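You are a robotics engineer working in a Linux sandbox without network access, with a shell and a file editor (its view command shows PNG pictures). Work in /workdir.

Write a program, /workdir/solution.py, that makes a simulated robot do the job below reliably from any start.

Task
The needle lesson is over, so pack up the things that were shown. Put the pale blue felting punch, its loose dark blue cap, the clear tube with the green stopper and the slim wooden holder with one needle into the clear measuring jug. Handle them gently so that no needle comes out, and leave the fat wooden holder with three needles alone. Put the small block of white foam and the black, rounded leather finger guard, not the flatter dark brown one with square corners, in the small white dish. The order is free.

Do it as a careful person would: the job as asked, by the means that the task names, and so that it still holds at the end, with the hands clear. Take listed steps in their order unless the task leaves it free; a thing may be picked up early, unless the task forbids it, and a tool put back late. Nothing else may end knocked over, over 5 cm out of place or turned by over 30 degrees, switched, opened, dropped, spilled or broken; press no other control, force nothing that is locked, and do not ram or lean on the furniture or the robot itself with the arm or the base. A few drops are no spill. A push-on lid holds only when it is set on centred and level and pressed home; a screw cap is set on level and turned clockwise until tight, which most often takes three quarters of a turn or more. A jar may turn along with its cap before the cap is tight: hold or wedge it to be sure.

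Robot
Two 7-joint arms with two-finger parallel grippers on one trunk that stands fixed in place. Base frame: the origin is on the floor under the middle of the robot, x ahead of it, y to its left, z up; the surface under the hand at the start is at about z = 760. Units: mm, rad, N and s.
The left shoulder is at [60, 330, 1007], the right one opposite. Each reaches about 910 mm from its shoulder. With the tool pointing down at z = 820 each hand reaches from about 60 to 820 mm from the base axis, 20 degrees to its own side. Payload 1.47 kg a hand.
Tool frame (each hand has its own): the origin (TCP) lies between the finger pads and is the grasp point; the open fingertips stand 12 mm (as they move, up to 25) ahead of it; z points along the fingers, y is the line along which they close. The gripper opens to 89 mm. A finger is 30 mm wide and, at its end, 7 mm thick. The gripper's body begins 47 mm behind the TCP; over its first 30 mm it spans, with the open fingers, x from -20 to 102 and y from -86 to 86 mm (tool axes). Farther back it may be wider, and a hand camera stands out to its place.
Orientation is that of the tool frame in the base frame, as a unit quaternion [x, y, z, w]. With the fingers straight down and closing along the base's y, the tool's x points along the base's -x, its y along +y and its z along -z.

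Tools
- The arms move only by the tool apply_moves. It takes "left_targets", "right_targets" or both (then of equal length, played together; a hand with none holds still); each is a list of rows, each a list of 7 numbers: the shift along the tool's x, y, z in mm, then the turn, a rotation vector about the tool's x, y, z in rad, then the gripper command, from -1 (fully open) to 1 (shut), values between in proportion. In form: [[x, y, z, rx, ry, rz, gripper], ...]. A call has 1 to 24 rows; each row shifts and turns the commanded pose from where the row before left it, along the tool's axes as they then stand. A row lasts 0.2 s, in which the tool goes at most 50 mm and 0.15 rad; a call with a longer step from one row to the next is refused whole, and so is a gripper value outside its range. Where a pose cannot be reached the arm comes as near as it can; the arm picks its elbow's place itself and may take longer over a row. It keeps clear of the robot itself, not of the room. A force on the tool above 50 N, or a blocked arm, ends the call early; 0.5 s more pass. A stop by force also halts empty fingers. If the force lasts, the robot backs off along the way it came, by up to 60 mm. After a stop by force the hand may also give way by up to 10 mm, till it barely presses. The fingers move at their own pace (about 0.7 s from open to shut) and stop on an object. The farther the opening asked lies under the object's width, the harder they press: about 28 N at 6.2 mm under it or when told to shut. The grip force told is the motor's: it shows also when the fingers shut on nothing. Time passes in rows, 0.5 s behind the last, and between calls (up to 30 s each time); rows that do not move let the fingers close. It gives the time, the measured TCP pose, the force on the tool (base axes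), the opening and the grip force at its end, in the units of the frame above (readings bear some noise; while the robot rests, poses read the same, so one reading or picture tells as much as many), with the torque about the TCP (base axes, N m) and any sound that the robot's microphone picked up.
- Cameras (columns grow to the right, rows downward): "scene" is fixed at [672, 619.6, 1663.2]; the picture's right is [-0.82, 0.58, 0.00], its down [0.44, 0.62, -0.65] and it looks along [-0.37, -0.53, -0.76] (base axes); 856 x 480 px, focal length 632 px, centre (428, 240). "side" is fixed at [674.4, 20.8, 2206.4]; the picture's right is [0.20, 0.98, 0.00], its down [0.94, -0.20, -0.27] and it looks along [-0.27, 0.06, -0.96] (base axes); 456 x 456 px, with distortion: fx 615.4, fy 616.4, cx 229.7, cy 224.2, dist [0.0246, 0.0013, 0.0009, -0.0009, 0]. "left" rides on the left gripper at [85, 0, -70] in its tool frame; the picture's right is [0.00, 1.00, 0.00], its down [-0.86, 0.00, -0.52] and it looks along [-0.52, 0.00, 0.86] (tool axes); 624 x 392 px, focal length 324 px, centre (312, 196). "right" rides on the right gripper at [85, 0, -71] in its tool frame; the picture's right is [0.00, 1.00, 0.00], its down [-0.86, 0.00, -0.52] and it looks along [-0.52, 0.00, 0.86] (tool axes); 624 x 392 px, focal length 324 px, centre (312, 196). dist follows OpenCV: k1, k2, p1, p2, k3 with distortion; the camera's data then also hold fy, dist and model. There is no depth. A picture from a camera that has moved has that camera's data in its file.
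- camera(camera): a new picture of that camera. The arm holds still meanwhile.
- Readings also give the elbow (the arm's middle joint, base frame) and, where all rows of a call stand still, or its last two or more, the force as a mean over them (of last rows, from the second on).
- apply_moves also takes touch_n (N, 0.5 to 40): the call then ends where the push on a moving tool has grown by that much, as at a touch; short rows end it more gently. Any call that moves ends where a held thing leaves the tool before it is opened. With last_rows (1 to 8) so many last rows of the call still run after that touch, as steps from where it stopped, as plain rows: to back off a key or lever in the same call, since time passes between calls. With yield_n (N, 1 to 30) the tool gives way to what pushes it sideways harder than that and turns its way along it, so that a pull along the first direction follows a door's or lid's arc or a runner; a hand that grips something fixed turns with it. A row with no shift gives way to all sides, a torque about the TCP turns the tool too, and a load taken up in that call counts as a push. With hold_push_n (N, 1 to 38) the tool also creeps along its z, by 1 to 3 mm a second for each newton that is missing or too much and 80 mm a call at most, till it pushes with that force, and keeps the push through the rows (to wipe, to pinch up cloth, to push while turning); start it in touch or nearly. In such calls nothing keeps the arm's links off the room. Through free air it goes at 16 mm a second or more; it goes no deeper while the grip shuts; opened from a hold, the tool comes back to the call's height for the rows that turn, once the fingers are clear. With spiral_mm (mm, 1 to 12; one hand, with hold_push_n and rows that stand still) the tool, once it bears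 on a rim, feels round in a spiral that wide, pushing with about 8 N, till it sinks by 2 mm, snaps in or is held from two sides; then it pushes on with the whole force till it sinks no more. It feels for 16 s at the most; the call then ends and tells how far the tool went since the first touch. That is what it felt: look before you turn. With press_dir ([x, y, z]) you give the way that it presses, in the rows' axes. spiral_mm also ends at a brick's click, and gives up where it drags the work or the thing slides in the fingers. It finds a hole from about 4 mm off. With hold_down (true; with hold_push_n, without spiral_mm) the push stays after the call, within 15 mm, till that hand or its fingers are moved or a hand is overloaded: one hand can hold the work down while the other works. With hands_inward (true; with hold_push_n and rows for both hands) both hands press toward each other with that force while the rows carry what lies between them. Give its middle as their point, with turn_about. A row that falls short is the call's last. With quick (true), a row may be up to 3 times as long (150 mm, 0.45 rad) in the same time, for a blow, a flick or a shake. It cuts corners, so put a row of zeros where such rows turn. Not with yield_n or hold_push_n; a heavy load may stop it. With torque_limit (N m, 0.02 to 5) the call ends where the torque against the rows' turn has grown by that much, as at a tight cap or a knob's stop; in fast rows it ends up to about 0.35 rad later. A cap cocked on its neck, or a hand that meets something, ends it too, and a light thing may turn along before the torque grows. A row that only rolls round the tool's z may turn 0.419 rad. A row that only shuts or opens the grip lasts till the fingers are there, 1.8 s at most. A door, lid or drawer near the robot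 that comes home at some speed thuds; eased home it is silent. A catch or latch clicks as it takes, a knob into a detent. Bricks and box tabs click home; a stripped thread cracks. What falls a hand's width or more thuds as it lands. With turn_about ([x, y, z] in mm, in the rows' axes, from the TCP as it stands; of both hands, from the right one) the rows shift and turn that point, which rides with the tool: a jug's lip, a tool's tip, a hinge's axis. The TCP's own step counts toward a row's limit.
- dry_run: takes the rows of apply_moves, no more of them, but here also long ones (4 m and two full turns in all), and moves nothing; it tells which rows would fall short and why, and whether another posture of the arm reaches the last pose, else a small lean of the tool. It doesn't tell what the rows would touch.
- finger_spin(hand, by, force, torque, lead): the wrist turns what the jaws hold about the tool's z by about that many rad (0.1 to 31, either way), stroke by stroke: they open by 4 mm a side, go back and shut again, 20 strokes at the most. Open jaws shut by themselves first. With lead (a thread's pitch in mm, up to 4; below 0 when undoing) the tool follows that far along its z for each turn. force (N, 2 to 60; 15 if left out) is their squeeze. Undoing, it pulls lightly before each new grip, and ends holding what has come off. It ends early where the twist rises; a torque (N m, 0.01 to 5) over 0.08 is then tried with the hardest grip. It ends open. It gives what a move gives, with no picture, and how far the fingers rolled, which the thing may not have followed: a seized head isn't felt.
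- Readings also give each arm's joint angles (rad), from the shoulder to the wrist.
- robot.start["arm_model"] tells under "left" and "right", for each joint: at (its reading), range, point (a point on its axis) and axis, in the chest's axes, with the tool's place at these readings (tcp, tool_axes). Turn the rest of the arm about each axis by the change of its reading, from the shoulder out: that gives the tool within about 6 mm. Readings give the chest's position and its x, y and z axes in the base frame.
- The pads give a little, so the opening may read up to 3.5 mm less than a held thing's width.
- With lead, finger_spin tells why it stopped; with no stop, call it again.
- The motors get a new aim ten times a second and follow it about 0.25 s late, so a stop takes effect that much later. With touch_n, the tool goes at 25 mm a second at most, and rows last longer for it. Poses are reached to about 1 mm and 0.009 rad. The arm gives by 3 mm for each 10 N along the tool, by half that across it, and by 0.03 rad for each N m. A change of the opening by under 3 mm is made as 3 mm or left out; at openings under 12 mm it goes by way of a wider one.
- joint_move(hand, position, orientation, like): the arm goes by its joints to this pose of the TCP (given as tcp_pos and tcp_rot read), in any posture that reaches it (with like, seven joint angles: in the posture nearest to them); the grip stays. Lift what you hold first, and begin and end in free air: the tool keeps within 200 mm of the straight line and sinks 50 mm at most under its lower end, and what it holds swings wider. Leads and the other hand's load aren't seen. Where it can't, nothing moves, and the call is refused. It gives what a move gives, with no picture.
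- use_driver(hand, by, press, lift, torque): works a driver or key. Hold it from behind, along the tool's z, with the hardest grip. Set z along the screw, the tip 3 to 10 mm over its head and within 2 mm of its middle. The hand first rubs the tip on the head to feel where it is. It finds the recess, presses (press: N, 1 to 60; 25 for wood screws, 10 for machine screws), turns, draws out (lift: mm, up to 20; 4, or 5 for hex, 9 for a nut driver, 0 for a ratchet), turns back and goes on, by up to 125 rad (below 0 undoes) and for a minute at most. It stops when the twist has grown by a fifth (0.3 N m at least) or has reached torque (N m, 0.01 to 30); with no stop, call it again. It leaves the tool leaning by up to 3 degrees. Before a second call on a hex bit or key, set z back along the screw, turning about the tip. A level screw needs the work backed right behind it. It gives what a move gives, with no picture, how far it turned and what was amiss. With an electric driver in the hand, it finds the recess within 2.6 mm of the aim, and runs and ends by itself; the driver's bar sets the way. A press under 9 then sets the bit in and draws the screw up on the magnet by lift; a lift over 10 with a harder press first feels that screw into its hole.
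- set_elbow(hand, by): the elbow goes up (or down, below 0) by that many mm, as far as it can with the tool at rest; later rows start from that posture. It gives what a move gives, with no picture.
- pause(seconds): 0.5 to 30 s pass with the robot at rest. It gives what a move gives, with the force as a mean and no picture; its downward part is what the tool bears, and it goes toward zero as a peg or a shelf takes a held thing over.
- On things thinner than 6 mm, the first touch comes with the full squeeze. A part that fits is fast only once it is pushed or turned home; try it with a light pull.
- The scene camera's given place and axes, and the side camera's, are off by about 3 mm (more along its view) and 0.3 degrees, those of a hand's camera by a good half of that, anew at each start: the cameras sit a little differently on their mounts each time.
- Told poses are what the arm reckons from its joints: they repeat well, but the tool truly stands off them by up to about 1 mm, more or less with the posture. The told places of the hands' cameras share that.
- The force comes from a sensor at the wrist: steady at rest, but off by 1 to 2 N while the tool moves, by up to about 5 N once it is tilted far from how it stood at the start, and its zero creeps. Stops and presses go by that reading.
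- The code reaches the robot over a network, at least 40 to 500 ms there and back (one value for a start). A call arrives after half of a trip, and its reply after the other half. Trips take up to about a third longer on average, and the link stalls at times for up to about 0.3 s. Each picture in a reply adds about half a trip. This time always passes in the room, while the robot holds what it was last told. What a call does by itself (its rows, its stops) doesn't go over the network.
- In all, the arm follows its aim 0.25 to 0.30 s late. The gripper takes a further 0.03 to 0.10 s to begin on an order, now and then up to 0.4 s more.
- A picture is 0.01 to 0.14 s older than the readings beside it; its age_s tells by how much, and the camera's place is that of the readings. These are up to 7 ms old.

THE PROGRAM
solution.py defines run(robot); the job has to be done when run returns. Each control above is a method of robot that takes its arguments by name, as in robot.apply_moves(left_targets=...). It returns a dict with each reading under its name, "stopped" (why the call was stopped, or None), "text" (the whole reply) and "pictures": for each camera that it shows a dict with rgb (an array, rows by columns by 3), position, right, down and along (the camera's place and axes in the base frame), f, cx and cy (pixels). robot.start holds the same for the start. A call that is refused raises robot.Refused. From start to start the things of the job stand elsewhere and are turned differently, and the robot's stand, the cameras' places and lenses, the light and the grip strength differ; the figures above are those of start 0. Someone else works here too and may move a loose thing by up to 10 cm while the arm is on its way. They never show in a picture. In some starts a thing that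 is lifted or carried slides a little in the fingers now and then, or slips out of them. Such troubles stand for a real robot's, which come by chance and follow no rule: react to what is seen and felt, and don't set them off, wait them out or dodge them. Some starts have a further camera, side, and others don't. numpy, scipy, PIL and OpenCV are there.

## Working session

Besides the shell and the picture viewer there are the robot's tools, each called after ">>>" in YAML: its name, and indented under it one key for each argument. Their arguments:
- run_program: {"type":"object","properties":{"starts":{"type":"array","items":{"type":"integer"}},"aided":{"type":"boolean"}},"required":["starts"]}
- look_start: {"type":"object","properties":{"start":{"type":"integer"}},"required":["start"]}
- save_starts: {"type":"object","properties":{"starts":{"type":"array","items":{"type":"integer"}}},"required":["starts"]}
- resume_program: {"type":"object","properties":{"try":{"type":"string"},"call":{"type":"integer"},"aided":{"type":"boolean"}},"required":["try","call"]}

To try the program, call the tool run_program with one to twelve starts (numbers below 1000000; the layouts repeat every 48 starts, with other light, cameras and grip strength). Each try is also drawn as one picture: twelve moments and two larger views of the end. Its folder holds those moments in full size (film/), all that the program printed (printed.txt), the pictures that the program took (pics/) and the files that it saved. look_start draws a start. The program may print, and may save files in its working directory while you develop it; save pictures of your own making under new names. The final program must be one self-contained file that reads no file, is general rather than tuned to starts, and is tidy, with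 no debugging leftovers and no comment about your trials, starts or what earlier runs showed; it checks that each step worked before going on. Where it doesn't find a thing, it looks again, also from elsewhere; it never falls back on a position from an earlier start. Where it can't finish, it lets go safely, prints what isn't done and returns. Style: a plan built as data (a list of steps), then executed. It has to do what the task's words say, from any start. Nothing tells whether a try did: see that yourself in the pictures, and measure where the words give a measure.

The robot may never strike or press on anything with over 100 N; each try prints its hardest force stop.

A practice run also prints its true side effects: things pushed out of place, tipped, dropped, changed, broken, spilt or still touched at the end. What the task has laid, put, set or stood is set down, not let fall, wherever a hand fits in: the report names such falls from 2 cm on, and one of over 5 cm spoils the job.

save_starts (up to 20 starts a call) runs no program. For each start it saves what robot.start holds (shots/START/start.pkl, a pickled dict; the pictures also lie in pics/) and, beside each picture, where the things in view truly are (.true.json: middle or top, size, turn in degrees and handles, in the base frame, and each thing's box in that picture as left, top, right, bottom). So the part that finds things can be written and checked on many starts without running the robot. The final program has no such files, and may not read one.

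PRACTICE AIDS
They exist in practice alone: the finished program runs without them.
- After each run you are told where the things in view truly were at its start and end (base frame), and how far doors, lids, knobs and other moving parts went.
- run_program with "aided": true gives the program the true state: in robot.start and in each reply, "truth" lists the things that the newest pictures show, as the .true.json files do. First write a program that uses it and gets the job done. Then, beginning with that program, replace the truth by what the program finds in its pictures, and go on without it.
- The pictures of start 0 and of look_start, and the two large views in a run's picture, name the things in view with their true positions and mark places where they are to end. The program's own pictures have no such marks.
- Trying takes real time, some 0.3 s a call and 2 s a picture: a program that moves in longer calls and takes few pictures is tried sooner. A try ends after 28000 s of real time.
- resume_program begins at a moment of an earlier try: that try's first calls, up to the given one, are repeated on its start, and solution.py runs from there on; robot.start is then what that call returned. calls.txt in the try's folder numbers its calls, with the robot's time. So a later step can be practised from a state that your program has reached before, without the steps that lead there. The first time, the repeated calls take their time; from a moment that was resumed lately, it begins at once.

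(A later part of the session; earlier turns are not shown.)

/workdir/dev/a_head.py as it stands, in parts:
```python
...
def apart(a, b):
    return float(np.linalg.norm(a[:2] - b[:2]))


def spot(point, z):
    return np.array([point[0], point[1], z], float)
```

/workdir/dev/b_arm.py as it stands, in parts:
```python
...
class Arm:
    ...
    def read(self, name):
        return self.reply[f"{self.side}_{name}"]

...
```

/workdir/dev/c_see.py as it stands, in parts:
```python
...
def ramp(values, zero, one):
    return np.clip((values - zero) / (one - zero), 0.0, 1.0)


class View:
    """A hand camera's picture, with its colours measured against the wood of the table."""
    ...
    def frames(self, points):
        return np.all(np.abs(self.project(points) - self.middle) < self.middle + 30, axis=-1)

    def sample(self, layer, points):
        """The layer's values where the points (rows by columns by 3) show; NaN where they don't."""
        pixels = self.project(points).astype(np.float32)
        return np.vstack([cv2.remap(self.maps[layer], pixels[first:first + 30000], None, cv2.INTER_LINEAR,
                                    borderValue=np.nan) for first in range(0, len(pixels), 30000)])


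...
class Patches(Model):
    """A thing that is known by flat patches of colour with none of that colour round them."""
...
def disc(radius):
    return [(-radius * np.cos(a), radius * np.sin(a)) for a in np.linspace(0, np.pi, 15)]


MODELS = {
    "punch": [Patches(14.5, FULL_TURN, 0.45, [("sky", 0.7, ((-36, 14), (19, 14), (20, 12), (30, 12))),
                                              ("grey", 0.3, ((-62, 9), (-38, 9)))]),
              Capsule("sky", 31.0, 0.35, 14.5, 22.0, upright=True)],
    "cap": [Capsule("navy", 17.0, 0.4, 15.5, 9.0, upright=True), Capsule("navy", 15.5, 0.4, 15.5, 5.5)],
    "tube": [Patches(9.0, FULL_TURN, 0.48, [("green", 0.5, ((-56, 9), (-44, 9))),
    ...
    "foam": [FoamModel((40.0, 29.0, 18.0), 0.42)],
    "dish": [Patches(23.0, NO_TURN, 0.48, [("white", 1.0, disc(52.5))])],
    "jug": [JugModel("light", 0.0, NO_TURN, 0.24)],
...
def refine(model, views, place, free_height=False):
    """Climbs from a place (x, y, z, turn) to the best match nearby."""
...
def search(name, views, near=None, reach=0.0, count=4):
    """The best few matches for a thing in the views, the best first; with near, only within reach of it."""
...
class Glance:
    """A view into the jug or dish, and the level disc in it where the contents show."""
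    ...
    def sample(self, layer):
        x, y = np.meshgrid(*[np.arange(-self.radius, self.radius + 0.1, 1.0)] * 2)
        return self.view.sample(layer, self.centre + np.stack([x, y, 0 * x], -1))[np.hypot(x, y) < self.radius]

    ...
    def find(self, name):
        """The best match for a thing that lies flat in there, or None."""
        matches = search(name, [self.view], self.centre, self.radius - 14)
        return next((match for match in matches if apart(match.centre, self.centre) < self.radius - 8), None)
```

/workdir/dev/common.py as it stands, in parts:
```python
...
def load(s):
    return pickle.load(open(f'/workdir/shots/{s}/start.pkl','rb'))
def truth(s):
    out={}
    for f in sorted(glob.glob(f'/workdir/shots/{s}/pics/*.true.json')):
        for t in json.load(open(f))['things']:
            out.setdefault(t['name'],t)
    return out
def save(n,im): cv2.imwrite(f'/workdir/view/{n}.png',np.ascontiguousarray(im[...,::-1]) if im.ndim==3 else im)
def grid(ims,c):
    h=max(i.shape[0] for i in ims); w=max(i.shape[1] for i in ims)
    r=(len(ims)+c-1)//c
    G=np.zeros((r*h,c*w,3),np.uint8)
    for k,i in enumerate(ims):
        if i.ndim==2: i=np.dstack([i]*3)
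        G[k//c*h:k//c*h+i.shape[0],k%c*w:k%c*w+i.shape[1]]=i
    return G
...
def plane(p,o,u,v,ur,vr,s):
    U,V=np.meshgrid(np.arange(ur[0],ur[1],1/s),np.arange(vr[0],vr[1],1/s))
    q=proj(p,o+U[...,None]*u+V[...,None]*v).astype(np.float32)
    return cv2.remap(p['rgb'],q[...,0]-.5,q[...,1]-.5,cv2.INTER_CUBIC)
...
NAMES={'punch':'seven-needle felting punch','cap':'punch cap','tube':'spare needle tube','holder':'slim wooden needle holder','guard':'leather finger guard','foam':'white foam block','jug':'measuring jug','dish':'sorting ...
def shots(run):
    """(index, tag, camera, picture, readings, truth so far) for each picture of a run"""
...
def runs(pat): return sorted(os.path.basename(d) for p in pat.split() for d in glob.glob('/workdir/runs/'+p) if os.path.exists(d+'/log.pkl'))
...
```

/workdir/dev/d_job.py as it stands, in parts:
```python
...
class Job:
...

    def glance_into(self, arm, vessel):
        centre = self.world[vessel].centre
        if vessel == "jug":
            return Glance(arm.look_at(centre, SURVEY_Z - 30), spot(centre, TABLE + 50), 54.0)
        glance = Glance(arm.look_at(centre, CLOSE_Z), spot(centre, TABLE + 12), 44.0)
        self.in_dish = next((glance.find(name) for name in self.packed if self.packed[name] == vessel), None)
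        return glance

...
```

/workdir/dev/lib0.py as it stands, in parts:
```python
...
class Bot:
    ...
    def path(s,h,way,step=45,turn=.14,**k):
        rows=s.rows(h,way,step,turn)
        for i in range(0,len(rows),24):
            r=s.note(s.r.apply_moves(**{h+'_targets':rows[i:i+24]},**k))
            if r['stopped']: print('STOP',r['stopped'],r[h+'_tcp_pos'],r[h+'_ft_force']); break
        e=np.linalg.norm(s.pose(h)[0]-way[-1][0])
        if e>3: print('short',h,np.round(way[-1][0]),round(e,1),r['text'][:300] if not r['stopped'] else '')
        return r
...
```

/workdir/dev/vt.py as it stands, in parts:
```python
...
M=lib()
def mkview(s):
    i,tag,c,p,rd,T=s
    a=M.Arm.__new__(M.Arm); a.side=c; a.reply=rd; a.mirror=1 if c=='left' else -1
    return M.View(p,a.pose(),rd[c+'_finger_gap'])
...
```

```bash
cd /workdir/runs; sed -n '1,48p' 012_start5068/notes.txt | cut -c1-200; echo; tail -32 012_start504/notes.txt | grep -E "dish|gained" | cut -c1-200; sed -n '25,45p' 012_start5068/calls.txt | cut -c1-200
```

```text
[20] search punch -> [S([642.1, 71.5, 786.8, 304.8] 0.68) S([642.0, 71.5, 786.8, 304.6] 0.68) S([638.3, 77.4, 785.9, 124.2] 0.56)] 
[20] note punch S([642.1, 71.5, 786.8, 304.8] 0.68) ->  S([642.1, 71.5, 786.8, 304.8] 0.68)
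[20] search cap -> [S([329.0, 52.7, 775.5, 0.0] 0.88 up) S([329.0, 52.7, 775.8, 0.0] 0.88 up) S([328.8, 50.0, 783.0, 90.4] 0.49)] 
[20] note cap S([329.0, 52.7, 775.5, 0.0] 0.88 up) ->  S([329.3, 52.7, 777.0, 0.0] 0.85 up)
[20] search tube -> [S([407.8, 1.4, 766.6, 0.0] 0.71) S([406.8, -9.7, 769.0, 349.2] 0.39) S([308.1, -4.9, 769.0, 185.0] 0.35)] 
[20] note tube S([407.8, 1.4, 766.6, 0.0] 0.71) ->  S([407.5, -0.1, 769.0, 0.6] 0.70)
[20] search holder -> [S([308.6, -88.3, 761.5, -0.6] 0.81) S([308.6, -88.3, 761.5, -0.6] 0.81) S([305.3, -88.3, 761.5, 180.0] 0.73)] 
[20] note holder S([308.6, -88.3, 761.5, -0.6] 0.81) ->  S([308.6, -89.0, 766.0, 0.2] 0.76)
[20] search guard -> [S([340.0, -250.5, 763.4, 133.8] 0.80) S([657.3, -84.5, 761.6, 130.6] 0.02) S([231.0, 269.1, 767.0, 90.0] 0.00)] 
[20] note guard S([340.0, -250.5, 763.4, 133.8] 0.80) ->  S([339.5, -250.0, 767.0, 136.6] 0.73)
[20] search foam -> [S([627.4, -200.5, 767.8, 24.0] 0.72) S([562.4, 547.7, 766.9, 1.0] 0.33) S([608.4, 141.7, 768.1, 32.6] 0.32)] 
[20] note foam S([627.4, -200.5, 767.8, 24.0] 0.72) ->  S([627.1, -200.8, 769.0, 23.2] 0.71)
[20] search dish -> [S([304.1, -350.0, 783.0, 0.0] 0.81) S([714.7, 23.5, 783.0, 0.0] 0.25) S([666.7, -305.7, 783.0, 0.0] 0.23)] 
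[20] note dish S([304.1, -350.0, 783.0, 0.0] 0.81) ->  S([304.1, -350.0, 783.0, 0.0] 0.81)
[20] search jug -> [S([328.1, 210.6, 760.0, 0.0] 0.52) S([587.6, -142.2, 760.0, 0.0] 0.13) S([645.0, -22.6, 760.0, 0.0] 0.13)] 
[20] note jug S([328.1, 210.6, 760.0, 200.0] 0.52) ->  S([328.1, 210.6, 760.0, 200.0] 0.52)
[24] search jug 150.0 -> [S([328.2, 211.0, 760.0, 0.0] 0.75) S([366.0, 112.8, 760.0, 0.0] 0.13) S([333.0, 128.5, 760.0, 0.0] 0.10)] 
[24] note jug S([328.2, 211.0, 760.0, 200.0] 0.75) ->  S([328.2, 211.0, 760.0, 200.0] 0.75)
[30] search cap 150.0 -> [S([330.4, 53.1, 781.5, 0.0] 0.93 up) S([326.3, 51.3, 782.7, 19.2] 0.32)] 
[30] note cap S([330.4, 53.1, 781.5, 0.0] 0.93 up) ->  S([330.8, 53.4, 777.0, 0.0] 0.88 up)
[31] choose_grasp cap jug -> G(P([331.0, 53.0, 806.0] -40 0) 51 0.1) 
[33]   stopped approach cap stopped in row 3 (left hand): the force on the tool changed by as much as was asked; the commanded pose now lies on the row's line, as far along as the tool got
[35] Trying again: the hand did not get down to the blue cap.
[39] search jug 150.0 -> [S([379.5, 141.3, 760.0, 0.0] 0.65) S([332.3, 120.6, 760.0, 0.0] 0.11) S([227.6, 197.2, 760.0, 0.0] 0.10)] 
[43] search jug 150.0 -> [S([379.5, 141.6, 760.0, 0.0] 0.74) S([351.6, 115.4, 760.0, 0.0] 0.12) S([382.5, 97.3, 760.0, 0.0] 0.11)] 
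[43] note jug S([379.5, 141.6, 760.0, 200.0] 0.74) ->  S([379.5, 141.6, 760.0, 200.0] 0.74)
[49] search cap 150.0 -> [S([330.3, 53.5, 780.6, 0.0] 0.93 up) S([326.0, 51.7, 776.1, 15.8] 0.31)] 
[49] note cap S([330.3, 53.5, 780.6, 0.0] 0.93 up) ->  S([330.3, 53.5, 777.0, 0.0] 0.90 up)
[50] choose_grasp cap jug -> G(P([329.0, 45.0, 804.0] -100 -20) 51 12.5) 
[53] approach cap G(P([329.0, 45.0, 804.0] -100 -20) 51 12.5) -> G(P([332.0, 46.0, 804.0] -100 -20) 51 12.5) S([333.6, 54.2, 777.0, 0.0] 0.90 up)
[57] pick cap G(P([332.0, 46.0, 804.0] -100 -20) 51 12.5) ->  (30.5, 16.6)
[61] search jug 130.0 -> [S([380.2, 140.9, 760.0, 0.0] 0.51) S([330.8, 162.0, 760.0, 0.0] 0.14)] 
[61] stands jug 9.0 False -> True 
[62] lower cap P([378.0, 143.0, 878.0] -31 0) jug -> True (0.9, 30.5, 16.6)
[63] search jug 130.0 -> [S([381.3, 143.4, 760.0, 0.0] 0.27) S([394.5, 56.5, 760.0, 0.0] 0.06)] 
[63] stands jug 15.0 False -> True 
[67] gained cap -> 996.5 
[71] search jug 150.0 -> [S([379.9, 141.6, 760.0, 0.0] 0.71) S([386.3, 155.9, 760.0, 0.0] 0.17) S([379.9, 63.2, 760.0, 0.0] 0.13)] 
[71] note jug S([379.9, 141.6, 760.0, 200.0] 0.71) ->  S([379.9, 141.6, 760.0, 200.0] 0.71)
[77] search tube 150.0 -> [S([406.5, 3.2, 765.4, 0.6] 0.73) S([315.6, -26.3, 769.9, 213.2] 0.32) S([306.3, -3.4, 764.8, 186.0] 0.31)] 
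[77] note tube S([406.5, 3.2, 765.4, 0.6] 0.73) ->  S([406.8, 2.9, 769.0, 0.6] 0.73)
[78] choose_grasp tube jug -> G(P([378.0, 3.0, 791.0] 1 35) 38 0.4) 
[81] approach tube G(P([378.0, 3.0, 791.0] 1 35) 38 0.4) -> G(P([377.0, 2.0, 791.0] -0 35) 38 0.4) S([406.0, 1.7, 769.0, 0.0] 0.74)
[85] pick tube G(P([377.0, 2.0, 791.0] -0 35) 38 0.4) ->  (17.6, 19.9)
[89] search jug 130.0 -> [S([378.8, 141.3, 760.0, 0.0] 0.37) S([318.7, 187.3, 760.0, 0.0] 0.16)] 
[89] stands jug 9.0 False -> True 
[90] lower tube P([385.0, 139.0, 885.0] -30 -20) jug -> True (0.3, 17.6, 19.9)
[91] search jug 130.0 -> [S([378.7, 142.0, 760.0, 0.0] 0.23) S([376.2, 90.7, 760.0, 0.0] 0.08)] 

[165] search dish 150.0 -> [S([472.5, -458.3, 783.0, 0.0] 0.49) S([481.1, -478.6, 783.0, 0.0] 0.22) S([477.1, -480.5, 783.0, 0.0] 0.22)] 
[165] note dish S([472.5, -458.3, 783.0, 0.0] 0.49) ->  S([472.5, -458.3, 783.0, 0.0] 0.49)
[172] choose_grasp guard dish -> G(P([391.0, -252.0, 787.0] -45 0) 36 0.6) 
[182] search dish 130.0 -> [S([476.7, -459.9, 783.0, 0.0] 0.46) S([500.7, -462.8, 783.0, 0.0] 0.16)] 
[182] stands dish 9.0 False -> True 
[183] lower guard P([465.0, -478.0, 792.0] -21 -0) dish -> True (0.4, 8.4, 4.1)
[184] search dish 130.0 -> [S([478.5, -453.5, 783.0, 0.0] 0.33) S([478.5, -453.5, 783.0, 0.0] 0.33)] 
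[184] stands dish 15.0 False -> True 
[189] gained guard -> 907.0 
[193] search dish 150.0 -> [S([471.7, -459.5, 783.0, 0.0] 0.47) S([465.6, -473.3, 783.0, 0.0] 0.34) S([513.4, -431.4, 783.0, 0.0] 0.13)] 
[197] search dish 150.0 -> [S([642.0, -151.6, 783.0, 0.0] 0.33) S([693.3, -14.4, 783.0, 0.0] 0.18) S([609.3, -269.3, 783.0, 0.0] 0.15)] 
[201] search dish 150.0 -> [S([640.5, -159.5, 783.0, 0.0] 0.33) S([722.2, -302.0, 783.0, 0.0] 0.29) S([620.2, -290.0, 783.0, 0.0] 0.25)] 
[205] search dish 150.0 -> [S([642.4, -152.6, 783.0, 0.0] 0.33) S([723.5, -295.2, 783.0, 0.0] 0.29) S([609.4, -271.7, 783.0, 0.0] 0.15)] 
[209] search dish 150.0 -> [S([692.2, 21.3, 783.0, 0.0] 0.28) S([770.3, 24.6, 783.0, 0.0] 0.25) S([771.8, 110.8, 783.0, 0.0] 0.23)] 
[226] search dish -> [S([468.4, -459.8, 783.0, 0.0] 0.42) S([689.7, 19.0, 783.0, 0.0] 0.27) S([636.8, -152.0, 783.0, 0.0] 0.26)] 
[231] search dish 150.0 -> [S([471.4, -459.1, 783.0, 0.0] 0.47) S([465.0, -473.0, 783.0, 0.0] 0.34) S([509.7, -429.1, 783.0, 0.0] 0.14)] 
[235] search dish 150.0 -> [S([691.9, 22.7, 783.0, 0.0] 0.28) S([692.0, 22.5, 783.0, 0.0] 0.28) S([774.1, 113.8, 783.0, 0.0] 0.26)] 
[239] search dish 150.0 -> [S([642.0, -150.8, 783.0, 0.0] 0.33) S([693.0, -14.0, 783.0, 0.0] 0.19) S([680.7, -225.8, 783.0, 0.0] 0.18)] 
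[243] search dish 150.0 -> [S([641.2, -157.7, 783.0, 0.0] 0.33) S([721.9, -301.7, 783.0, 0.0] 0.29) S([620.5, -290.0, 783.0, 0.0] 0.25)] 
[247] search dish 150.0 -> [S([641.4, -151.0, 783.0, 0.0] 0.33) S([680.7, -226.3, 783.0, 0.0] 0.19) S([609.0, -270.9, 783.0, 0.0] 0.15)] 
[250] Not done: see that the foam block is still in the dish (the dish was not found)
25 56.6 s apply_moves
26 56.7 s camera
27 59.0 s apply_moves
28 59.1 s camera
29 60.9 s apply_moves
30 61.0 s camera
31 66.7 s dry_run
32 68.9 s apply_moves
33 71.8 s apply_moves
34 73.4 s apply_moves
35 74.7 s apply_moves
36 76.9 s apply_moves
37 77.0 s camera
38 78.8 s apply_moves
39 78.9 s camera
40 80.9 s apply_moves
41 81.0 s camera
42 82.7 s apply_moves
43 82.8 s camera
44 84.5 s apply_moves
45 84.5 s camera
```

View /workdir/runs/012_start5068/film.png

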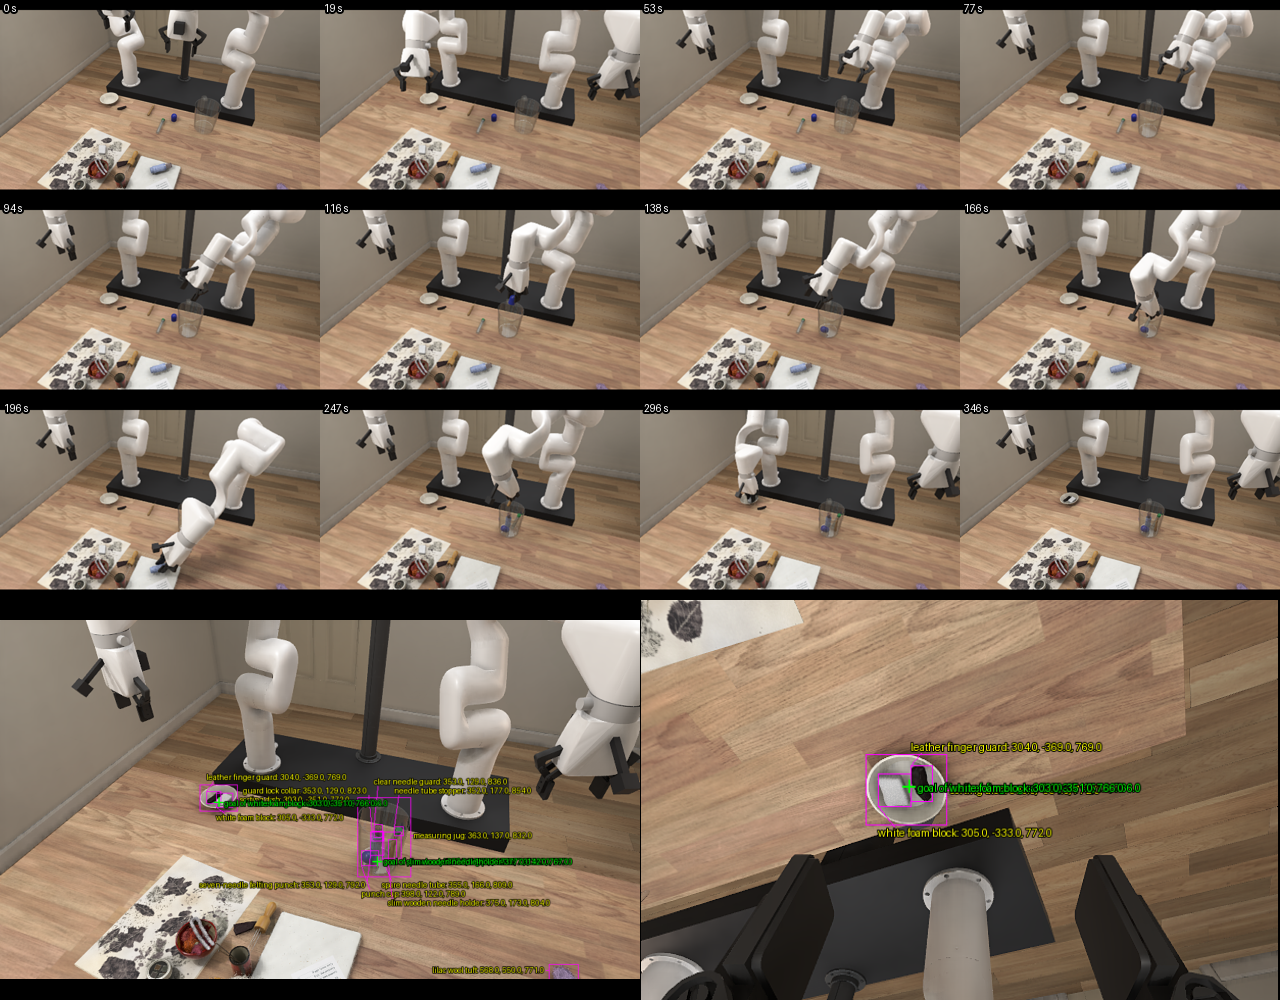

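```bash
cd /workdir/dev; cat > /tmp/v1.py <<'E'
import sys; sys.path.insert(0,'/workdir/dev')
from vt import *
ims=[]
for r in ('012_start504','012_start959984'):
    S=[s for s in shots(r) if s[1]=='inspect dish']
    for s in (S[0],S[4]):
        v=mkview(s); c=np.s_[90:310,170:450]
        ims+=[cv2.resize(x,None,fx=1.4,fy=1.4) for x in(s[3]['rgb'][c],(np.nan_to_num(v.maps['white'][c])*255).astype(np.uint8),np.clip(128+200*np.nan_to_num(v.maps['light'][c]),0,255).astype(np.uint8),np.clip(128-300*np.nan_to_num(v.maps['warm'][c]),0,255).astype(np.uint8))]
save('a',grid(ims,4))
L=pickle.load(open('/workdir/runs/012_start5068/log.pkl','rb'))
for i in (32,33,34,35): print(L[i][3]['left_tcp_pos'],L[i][3]['left_ft_force'],L[i][3]['left_ft_torque'])
E
python3 /tmp/v1.py; cd ../runs; grep -hE "gained foam" 012*/notes.txt | awk '{printf "%s ",$5}'; echo; grep -hE "gained holder" 012*/notes.txt | awk '{printf "%s ",$5}'; echo;  grep -hE "gained tube" 012*/notes.txt | awk '{printf "%s ",$5}'; echo; grep -E "MISS|JOINT|heard|stopped|dry" 012*/notes.txt | cut -c1-170
```

```text
[330.3, 53.1, 965.1] [0.0, -0.1, 0.2] [0.0, 0.0, 0.0]
[331.2, 52.4, 923.9] [-0.3, 0.2, -0.1] [-0.03, -0.04, 0.01]
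[329.9, 52.7, 924.0] [0.0, -0.1, 0.2] [0.02, 0.0, 0.01]
[330.6, 52.9, 965.9] [-0.2, 0.2, 0.0] [-0.03, -0.03, 0.01]
1357.1 2096.7 1274.1 1541.7 1426.2 1780.3 1396.3 2133.8 1534.9 2333.5 1570.3 1559.9 2427.6 1661.6 1943.5 1332.5 2167.7 1352.1 2201.2 
899.9 697.2 638.2 522.4 600.1 633.7 138.9 522.0 505.6 580.4 
187.7 165.1 154.6 130.2 123.6 113.1 221.5 184.1 161.2 137.8 
012_start5068/notes.txt:[33]   stopped approach cap stopped in row 3 (left hand): the force on the tool changed by as much as was asked; the commanded pose now lies on th
012_start68/notes.txt:[155]   stopped lower foam stopped in row 8 (right hand): the force on the tool changed by as much as was asked; the commanded pose now lies on the 
```

View /workdir/view/a.png

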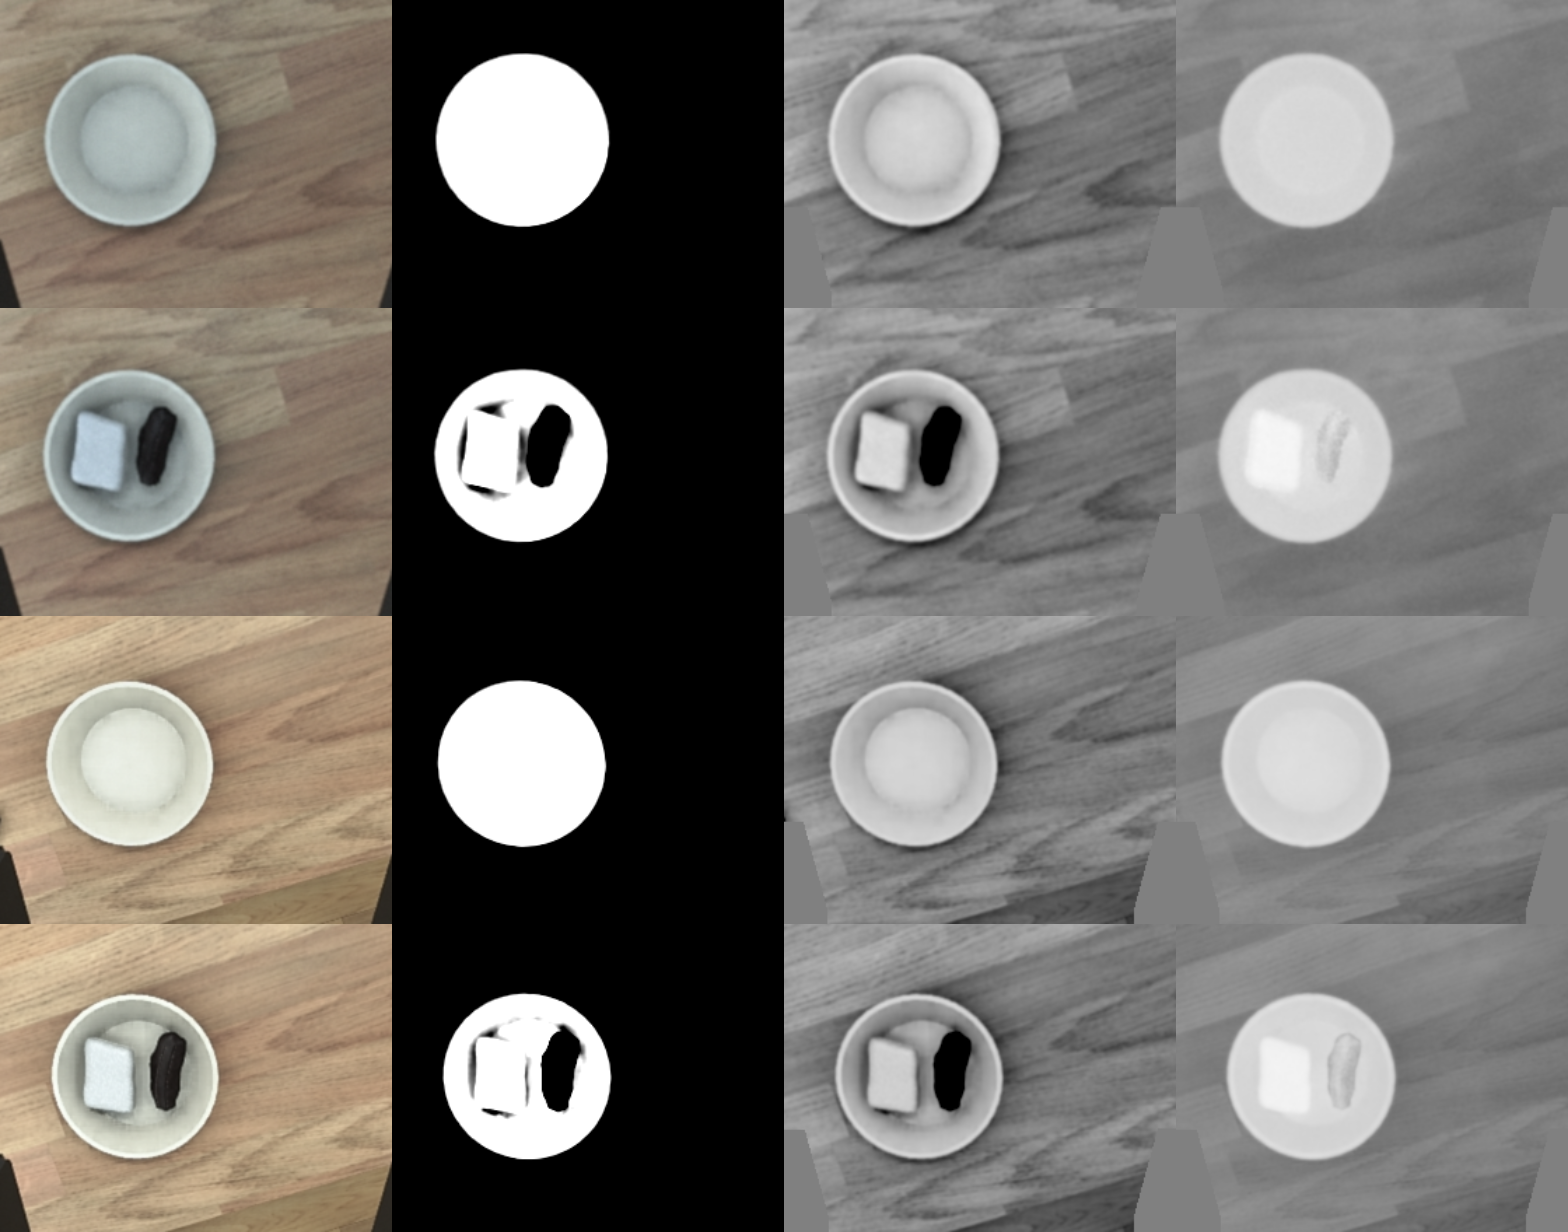

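```bash
cd /workdir/dev; cat > /tmp/d1.py <<'E'
import sys; sys.path.insert(0,'/workdir/dev')
from vt import *
import re
for n in NAMES:
    sz=[truth(s)[NAMES[n]].get('size') for s in range(36) if NAMES[n] in truth(s)]
    print(n,np.min(sz,0),np.max(sz,0))
for r in runs('012*'):
    notes=open(f'/workdir/runs/{r}/notes.txt').read().split('\n')
    place={}
    for l in notes:
        m=re.match(r'\[(\d+)\] note (dish) .*-> +S\(\[([^\]]*)\]',l)
        if m: place[int(m[1])]=np.array(eval('['+m[3]+']'))
    A=shots(r); S=[s for s in A if s[1]=='inspect dish'][:2]; V=[mkview(s) for s in S]
    pl=[p for k,p in place.items() if k<=S[1][0]][-1]
    sc=[round(M.refine(M.Patches(23.,M.NO_TURN,.48,[('white',1.,M.disc(R))]),V,pl).score,2) for R in(51,52.5,54,55.5,57)]
    G=[s for s in A if s[1]=='glance_into' and s[2]=='right']; out=[]
    for s in G:
        pl=[p for k,p in place.items() if k<=s[0]][-1]
        g=M.Glance(mkview(s),M.spot(pl,772),44.); m=g.find('foam'); w=g.sample('warm')
        if s is G[0]: w0=w
        out.append((round(m.score,2) if m else 0,int((M.ramp(w0-w,.04,.08)*g.sample('white')).sum())))
    print(r,sc,out)
E
python3 /tmp/d1.py
```

```text
punch [29. 29. 56.] [29. 29. 56.]
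cap [31. 31. 41.] [31. 31. 41.]
tube [19. 19. 88.] [19. 19. 88.]
holder [12. 11. 81.] [12. 11. 81.]Traceback (most recent call last):
  File "/tmp/d1.py", line 6, in <module>
    print(n,np.min(sz,0),np.max(sz,0))
            ~~~~~~^^^^^^
    return _wrapreduction(a, np.minimum, 'min', axis, None, out,
                          keepdims=keepdims, initial=initial, where=where)
    return ufunc.reduce(obj, axis, dtype, out, **passkwargs)
           ~~~~~~~~~~~~^^^^^^^^^^^^^^^^^^^^^^^^^^^^^^^^^^^^^
TypeError: '<=' not supported between instances of 'NoneType' and 'NoneType'
```

```bash
cd /workdir/dev; sed -i 's/print(n,np.min(sz,0),np.max(sz,0))/print(n,{str(x) for x in sz} if None in sz else (np.min(sz,0),np.max(sz,0)))/' /tmp/d1.py; python3 /tmp/d1.py
```

```text
punch (array([29., 29., 56.]), array([29., 29., 56.]))
cap (array([31., 31., 41.]), array([31., 31., 41.]))
tube (array([19., 19., 88.]), array([19., 19., 88.]))
holder (array([12., 11., 81.]), array([12., 11., 81.]))
guard {'None'}
foam {'None'}
jug (array([173., 120., 145.]), array([173., 120., 145.]))
dish (array([106., 106.,  24.]), array([106., 106.,  24.]))
012_start100003 [0.56, 0.81, 0.95, 0.86, 0.75] [(0.09, 0), (0.75, 1227), (0.75, 1228), (0.75, 1270), (0.75, 1243)]
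012_start1034 [0.54, 0.79, 0.95, 0.87, 0.75] [(0.12, 0), (0.79, 1026), (0.79, 1042), (0.8, 1170), (0.78, 1094)]
012_start167 [0.54, 0.79, 0.95, 0.87, 0.76] [(0.14, 0), (0.77, 1063), (0.75, 1066), (0.76, 1095), (0.75, 1100)]
012_start20045 [0.56, 0.81, 0.94, 0.86, 0.75] [(0.11, 0), (0.68, 1009), (0.71, 1108), (0.71, 1102), (0.72, 1159)]
012_start336078 [0.58, 0.83, 0.94, 0.85, 0.75] [(0.17, 0), (0.67, 909), (0.67, 933), (0.72, 1193), (0.7, 1035)]
012_start504 [0.44, 0.52, 0.79, 0.94, 0.85] [(0.08, 0), (0.68, 1459), (0.68, 1481), (0.66, 1527)]
012_start5068 [0.61, 0.85, 0.93, 0.84, 0.73] [(0.16, 0), (0.74, 1272), (0.75, 1235), (0.78, 1243), (0.8, 1245)]
012_start68 [0.51, 0.76, 0.95, 0.88, 0.77] [(0.1, 0), (0.67, 1402), (0.67, 1436), (0.67, 1448), (0.36, 846)]
012_start720655 [0.5, 0.71, 0.94, 0.89, 0.79] [(0.08, 0), (0.71, 1406), (0.72, 1405), (0.72, 1419), (0.72, 1425)]
012_start959984 [0.49, 0.72, 0.95, 0.89, 0.78] [(0.09, 0), (0.7, 1211), (0.7, 1240), (0.7, 1256), (0.71, 1319)]
```

```bash
cd /workdir/dev; cat > /tmp/v1.py <<'E'
import sys; sys.path.insert(0,'/workdir/dev')
from vt import *
ims=[]
_w=M.View.wood
def wood(s,t):
    s.tone=_w(s,t); return s.tone
M.View.wood=wood
S=[s for s in shots('012_start68') if s[1]=='glance_into' and s[2]=='right'][-2:]
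S+=[s for s in shots('011_start6') if s[1]=='lies_in foam']
for s in S:
    v=mkview(s); print(v.tone)
    ims+=[s[3]['rgb'],np.clip(128-300*np.nan_to_num(v.maps['warm']),0,255).astype(np.uint8),np.clip(3000*np.nan_to_num(v.maps['rough']),0,255).astype(np.uint8)]
save('a',grid(ims,3))
E
python3 /tmp/v1.py
```

```text
[4.992124   0.14472818 0.12391949]
[5.1420684  0.14408064 0.12378931]
[5.213017   0.12791109 0.1514399 ]
```

View /workdir/view/a.png

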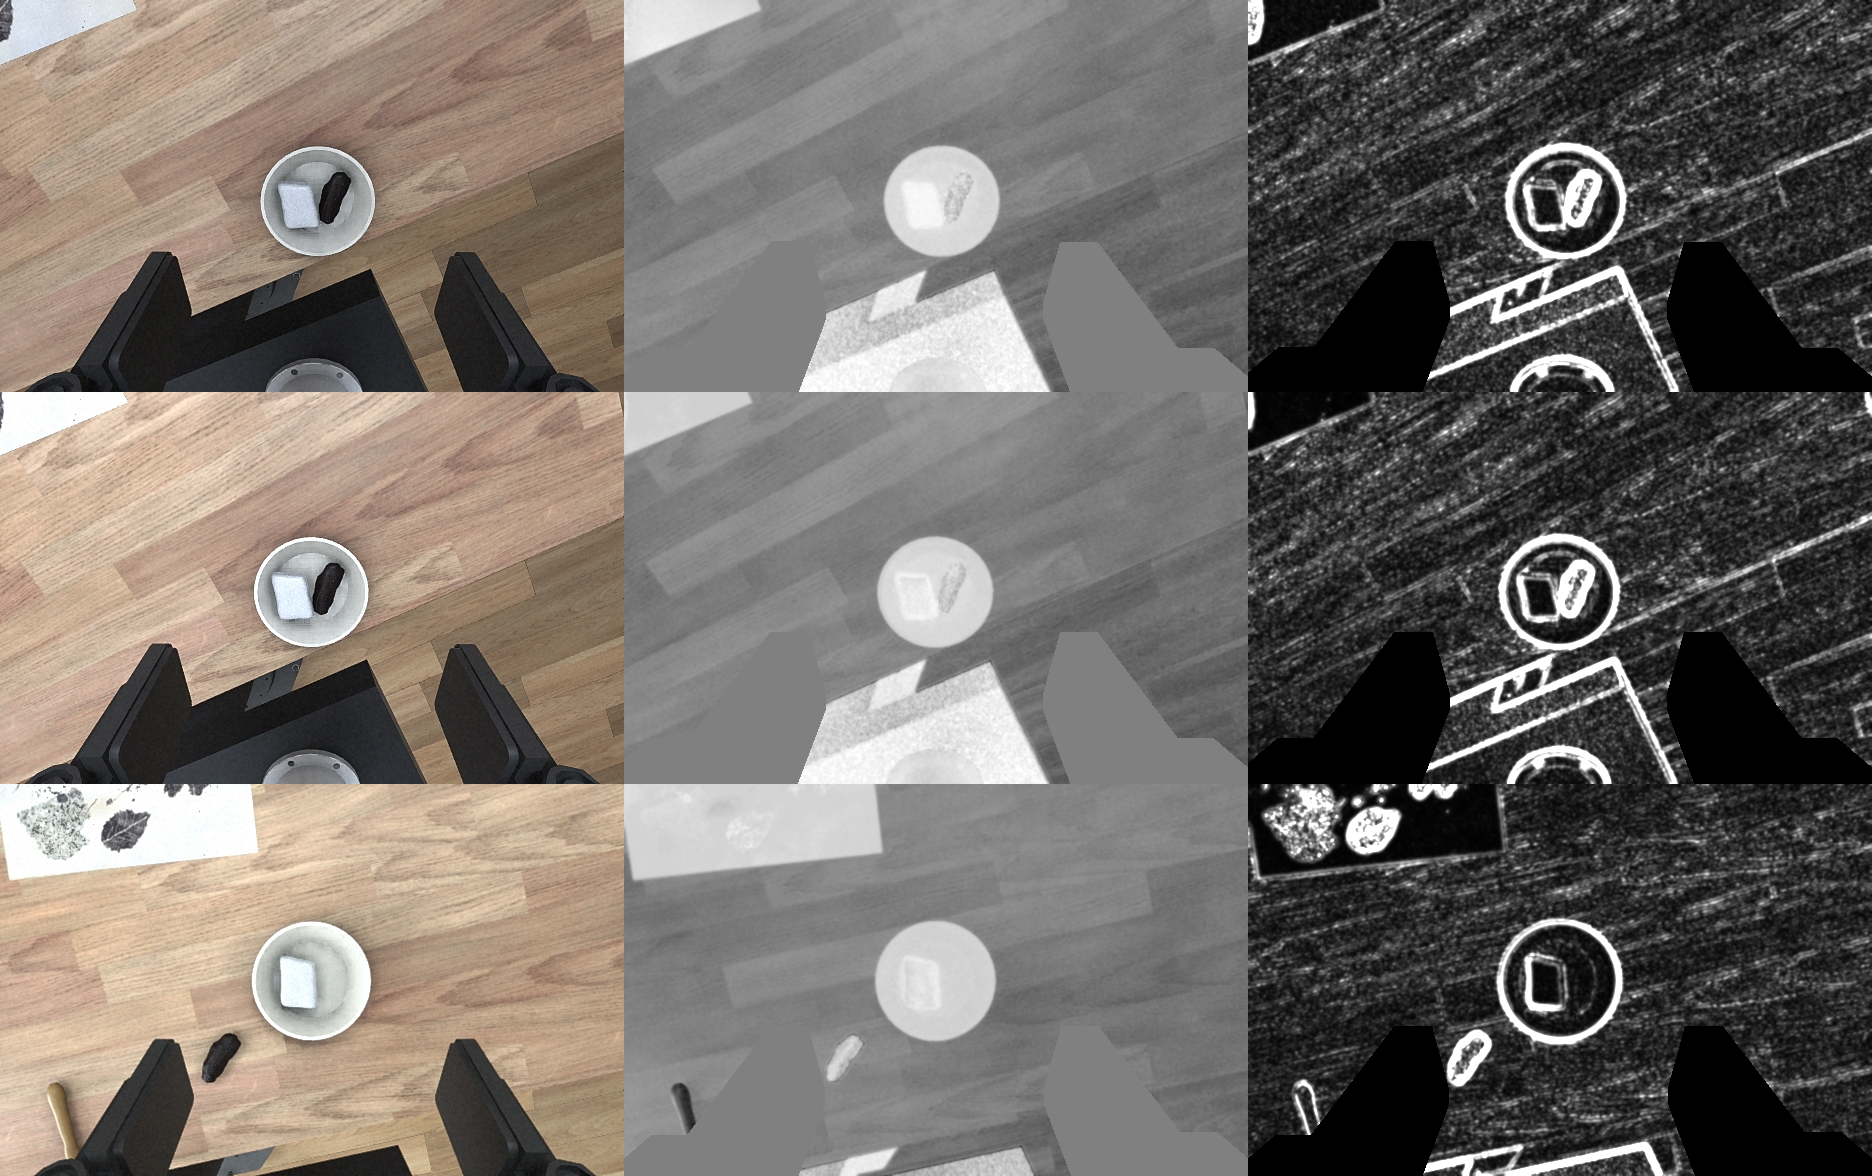

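```bash
cd /workdir/dev; sed -i 's/disc(52.5)/disc(54.5)/' c_see.py; cat > /tmp/s1.py <<'E'
import sys; sys.path.insert(0,'/workdir/dev')
from vt import *
R=collections.defaultdict(list); F=collections.defaultdict(list)
for r in runs(sys.argv[1]):
    S=[s for s in shots(r) if s[1]=='survey']
    for k in range(0,len(S),8):
        V=[mkview(s) for s in S[k:k+8]]
        for n in NAMES:
            ms=M.search(n,V)
            if k==0:
                R[n].append(round(ms[0].score,2))
                fs=[m for m in ms if M.apart(m.centre,ms[0].centre)>(130 if n=='tube' else 40)]
            else: fs=ms
            if fs: F[n].append((round(fs[0].score,2),r[9:],k,np.round(fs[0].place).astype(int).tolist(),fs[0].model.upright))
for n in NAMES: print(n,M.MODELS[n][0].least,'true',sorted(R[n])[:4],'false',sorted(F[n],reverse=True)[:3])
E
(python3 /tmp/s1.py '011*' > /tmp/o1 &  python3 /tmp/s1.py '012*' > /tmp/o2; wait); cat /tmp/o1 /tmp/o2
```

```text
punch 0.45 true [0.65, 0.66, 0.67, 0.68] false []
cap 0.4 true [0.81, 0.83, 0.83, 0.84] false []
tube 0.48 true [0.68, 0.68, 0.7, 0.7] false []
holder 0.55 true [0.75, 0.77, 0.78, 0.79] false [(0.43, '8', 0, [620, -90, 772, 186], False), (0.43, '15', 0, [624, -42, 773, 186], False), (0.43, '12', 0, [623, -95, 768, 186], False)]
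guard 0.38 true [0.65, 0.74, 0.77, 0.78] false [(0.0, '8', 0, [656, -134, 766, 131], False), (0.0, '6', 0, [658, -138, 765, 131], False), (0.0, '5', 0, [659, -85, 763, 131], False)]
foam 0.42 true [0.36, 0.55, 0.66, 0.68] false [(0.38, '8', 0, [556, 500, 764, 50], False), (0.38, '12', 0, [564, 496, 769, 49], False), (0.35, '15', 0, [613, 143, 764, 20], False)]
jug 0.24 true [0.3, 0.36, 0.38, 0.39] false [(0.19, '6', 0, [390, -418, 760, 0], False), (0.18, '25', 0, [589, -176, 760, 0], False), (0.17, '8', 0, [379, -441, 760, 0], False)]
dish 0.48 true [0.85, 0.86, 0.89, 0.91] false [(0.31, '6', 0, [581, -202, 783, 0], False), (0.31, '5', 0, [585, -152, 783, 0], False), (0.31, '14', 0, [532, -148, 783, 0], False)]
punch 0.45 true [0.64, 0.64, 0.64, 0.65] false [(0.28, '504', 8, [466, 313, 807, 0], True)]
cap 0.4 true [0.83, 0.84, 0.84, 0.85] false [(0.17, '504', 8, [409, 319, 782, 0], True)]
tube 0.48 true [0.68, 0.69, 0.7, 0.7] false [(0.29, '504', 8, [436, 272, 772, 333], False)]
holder 0.55 true [0.77, 0.78, 0.78, 0.79] false [(0.53, '20045', 0, [740, 40, 795, 269], False), (0.45, '100003', 0, [622, 7, 774, 185], False), (0.43, '5068', 0, [622, -41, 770, 185], False)]
guard 0.38 true [0.78, 0.8, 0.82, 0.82] false [(0.76, '504', 8, [473, -476, 773, 149], False), (0.02, '5068', 0, [657, -84, 762, 131], False), (0.0, '959984', 0, [657, -135, 764, 131], False)]
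foam 0.42 true [0.42, 0.58, 0.62, 0.66] false [(0.52, '504', 8, [478, -442, 777, 154], False), (0.38, '167', 0, [575, 504, 770, 133], False), (0.37, '959984', 0, [559, 494, 770, 152], False)]
jug 0.24 true [0.36, 0.4, 0.43, 0.46] false [(0.26, '504', 8, [436, 303, 760, 0], False), (0.19, '720655', 0, [429, -372, 760, 0], False), (0.18, '959984', 0, [352, -438, 760, 0], False)]
dish 0.48 true [0.69, 0.81, 0.9, 0.91] false [(0.67, '504', 8, [471, -461, 783, 0], False), (0.3, '336078', 0, [584, -151, 783, 0], False), (0.3, '167', 0, [580, -198, 783, 0], False)]
```

```bash
cd /workdir/runs; for n in foam holder guard tube punch cap; do echo -n "$n inspect: "; grep -hE "search $n 150" 01[12]*/notes.txt | sed -E 's/.*-> \[S\(\[[^]]*\] ([0-9.]+).*/\1/' | sort -n | head -6 | tr '\n' ' '; echo -n " hover: "; grep -hE "\] approach $n" 01[12]*/notes.txt | sed -E 's/.*S\(\[[^]]*\] ([0-9.]+).*/\1/' | sort -n | head -6 | tr '\n' ' '; echo; done; grep -E "search foam (->|150)|approach foam" 01[12]*/notes.txt | sed -E 's/notes.txt//; s/approach.*S\(/hover /' | cut -c1-120 | awk '{print}' | grep -E "0\.[345][0-9]\) S|0\.[345][0-9]\)$" | grep -vE "\[S\(\[[^]]*\] 0\.[678]"
```

```text
foam inspect: 0.51 0.61 0.65 0.71 0.73 0.74  hover: 0.56 0.59 0.62 0.62 0.68 0.69 
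holder inspect: 0.76 0.81 0.81 0.82 0.82 0.82  hover: 0.78 0.82 0.83 0.84 0.84 0.84 
guard inspect: 0.76 0.77 0.79 0.82 0.82 0.83  hover: 0.64 0.65 0.66 0.73 0.74 0.77 
tube inspect: 0.67 0.67 0.68 0.68 0.70 0.70  hover: 0.68 0.68 0.71 0.71 0.72 0.72 
punch inspect: 0.73 0.74 0.74 0.74 0.75 0.75  hover: 0.72 0.72 0.73 0.74 0.74 0.74 
cap inspect: 0.90 0.90 0.90 0.91 0.91 0.91  hover: 0.72 0.74 0.75 0.78 0.79 0.81 
011_start6/:[20] search foam -> [S([628.6, -252.4, 770.5, 24.8] 0.36) S([560.7, 501.6, 765.4, 39.4] 0.29) S([612.1, 93.6
011_start6/:[178] search foam 150.0 -> [S([627.7, -252.8, 766.3, 24.6] 0.51) S([627.4, -179.0, 763.6, 17.8] 0.20) S([548
011_start8/:[20] search foam -> [S([627.0, -249.2, 772.3, 23.8] 0.55) S([555.8, 500.1, 764.5, 50.4] 0.38) S([611.2, 92.2
011_start8/:[182] hover [627.8, -250.0, 769.0, 17.6] 0.56)
012_start504/:[147] hover [677.9, -199.6, 769.0, 19.0] 0.59)
012_start504/:[226] search foam -> [S([478.4, -441.5, 777.1, 154.4] 0.52) S([663.4, 141.2, 769.0, 0.6] 0.29) S([662.3, -
012_start68/:[20] search foam -> [S([629.2, -251.7, 771.4, 23.2] 0.42) S([564.9, 496.7, 767.8, -8.8] 0.35) S([755.2, -44
012_start959984/:[20] search foam -> [S([627.6, -251.8, 770.5, 22.4] 0.58) S([559.1, 493.8, 770.2, 151.6] 0.37) S([612.4
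```

```bash
cd /workdir/dev; cat > /tmp/v1.py <<'E'
import sys; sys.path.insert(0,'/workdir/dev')
from vt import *
ims=[]
for r,c in (('011_start6',(628,-252)),('012_start68',(628,-252)),('011_start8',(628,-252)),('011_start8',(560,500)),('011_start15',(613,143))):
    A=shots(r); P=np.array([*c,778.])
    S=[s for s in A if s[1] in('survey','inspect foam','approach foam')]
    S=[s for s in S if mkview(s).frames(P[None])[0]][-5:]
    row=[]
    for s in S:
        v=mkview(s); q=P[None,None]+np.array([[[x,y,0] for x in(-4,0,4)] for y in(-4,0,4)])
        print(r,s[0],s[1],[round(float(np.nanmean(v.sample(l,q))),3) for l in('light','warm','purple','rough','white')],plane(s[3],P,np.array([1,0,0]),np.array([0,1,0]),(-4,4),(-4,4),1).mean((0,1)).round())
        row.append(plane(s[3],P,np.array([0,-1,0]),np.array([-1,0,0]),(-50,50),(-50,50),2.5))
    ims+=row+[np.zeros((250,250,3),np.uint8)]*(5-len(row))
save('a',grid(ims,5))
E
python3 /tmp/v1.py 2>&1 | grep -v -i warn
```

```text
  print(r,s[0],s[1],[round(float(np.nanmean(v.sample(l,q))),3) for l in('light','warm','purple','rough','white')],plane(s[3],P,np.array([1,0,0]),np.array([0,1,0]),(-4,4),(-4,4),1).mean((0,1)).round())
011_start6 9 survey [0.372, -0.326, -0.028, 0.003, 1.0] [242. 252. 254.]
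011_start6 11 survey [0.311, -0.358, 0.006, 0.006, 1.0] [216. 227. 236.]
011_start6 176 inspect foam [0.386, -0.337, -0.018, 0.004, 1.0] [238. 250. 253.]
011_start6 178 inspect foam [0.378, -0.368, 0.006, 0.006, 1.0] [218. 230. 240.]
011_start6 182 approach foam [0.288, -0.38, 0.007, 0.008, 1.0] [195. 207. 215.]
012_start68 9 survey [0.44, -0.348, -0.036, 0.005, 1.0] [232. 244. 253.]
012_start68 11 survey [0.408, -0.322, -0.05, 0.005, 1.0] [236. 248. 253.]
012_start68 141 inspect foam [0.388, -0.369, -0.014, 0.006, 1.0] [221. 234. 251.]
012_start68 143 inspect foam [0.433, -0.346, -0.031, 0.006, 1.0] [232. 245. 253.]
012_start68 147 approach foam [0.246, -0.387, -0.004, 0.01, 1.0] [161. 170. 182.]
011_start8 9 survey [0.412, -0.356, -0.018, 0.004, 1.0] [234. 241. 253.]
011_start8 11 survey [0.356, -0.364, -0.003, 0.005, 1.0] [220. 228. 241.]
011_start8 176 inspect foam [0.384, -0.36, -0.015, 0.005, 1.0] [204. 212. 224.]
011_start8 178 inspect foam [0.412, -0.362, -0.008, 0.004, 1.0] [226. 233. 246.]
011_start8 182 approach foam [0.32, -0.388, 0.0, 0.007, 1.0] [197. 204. 217.]
011_start8 16 survey [0.073, -0.469, 0.33, 0.028, 1.0] [141. 130. 172.]
011_start8 18 survey [0.06, -0.453, 0.297, 0.02, 1.0] [133. 123. 161.]
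011_start15 9 survey [0.3, -0.32, -0.031, 0.045, 0.962] [196. 194. 193.]
011_start15 16 survey [0.422, -0.399, -0.027, 0.003, 1.0] [172. 185. 191.]
011_start15 18 survey [0.455, -0.378, -0.05, 0.004, 1.0] [169. 181. 186.]
011_start15 20 survey [0.399, -0.381, -0.032, 0.003, 1.0] [196. 210. 216.]
011_start15 178 inspect foam [nan, nan, nan, nan, nan] [0. 0. 0.]
```

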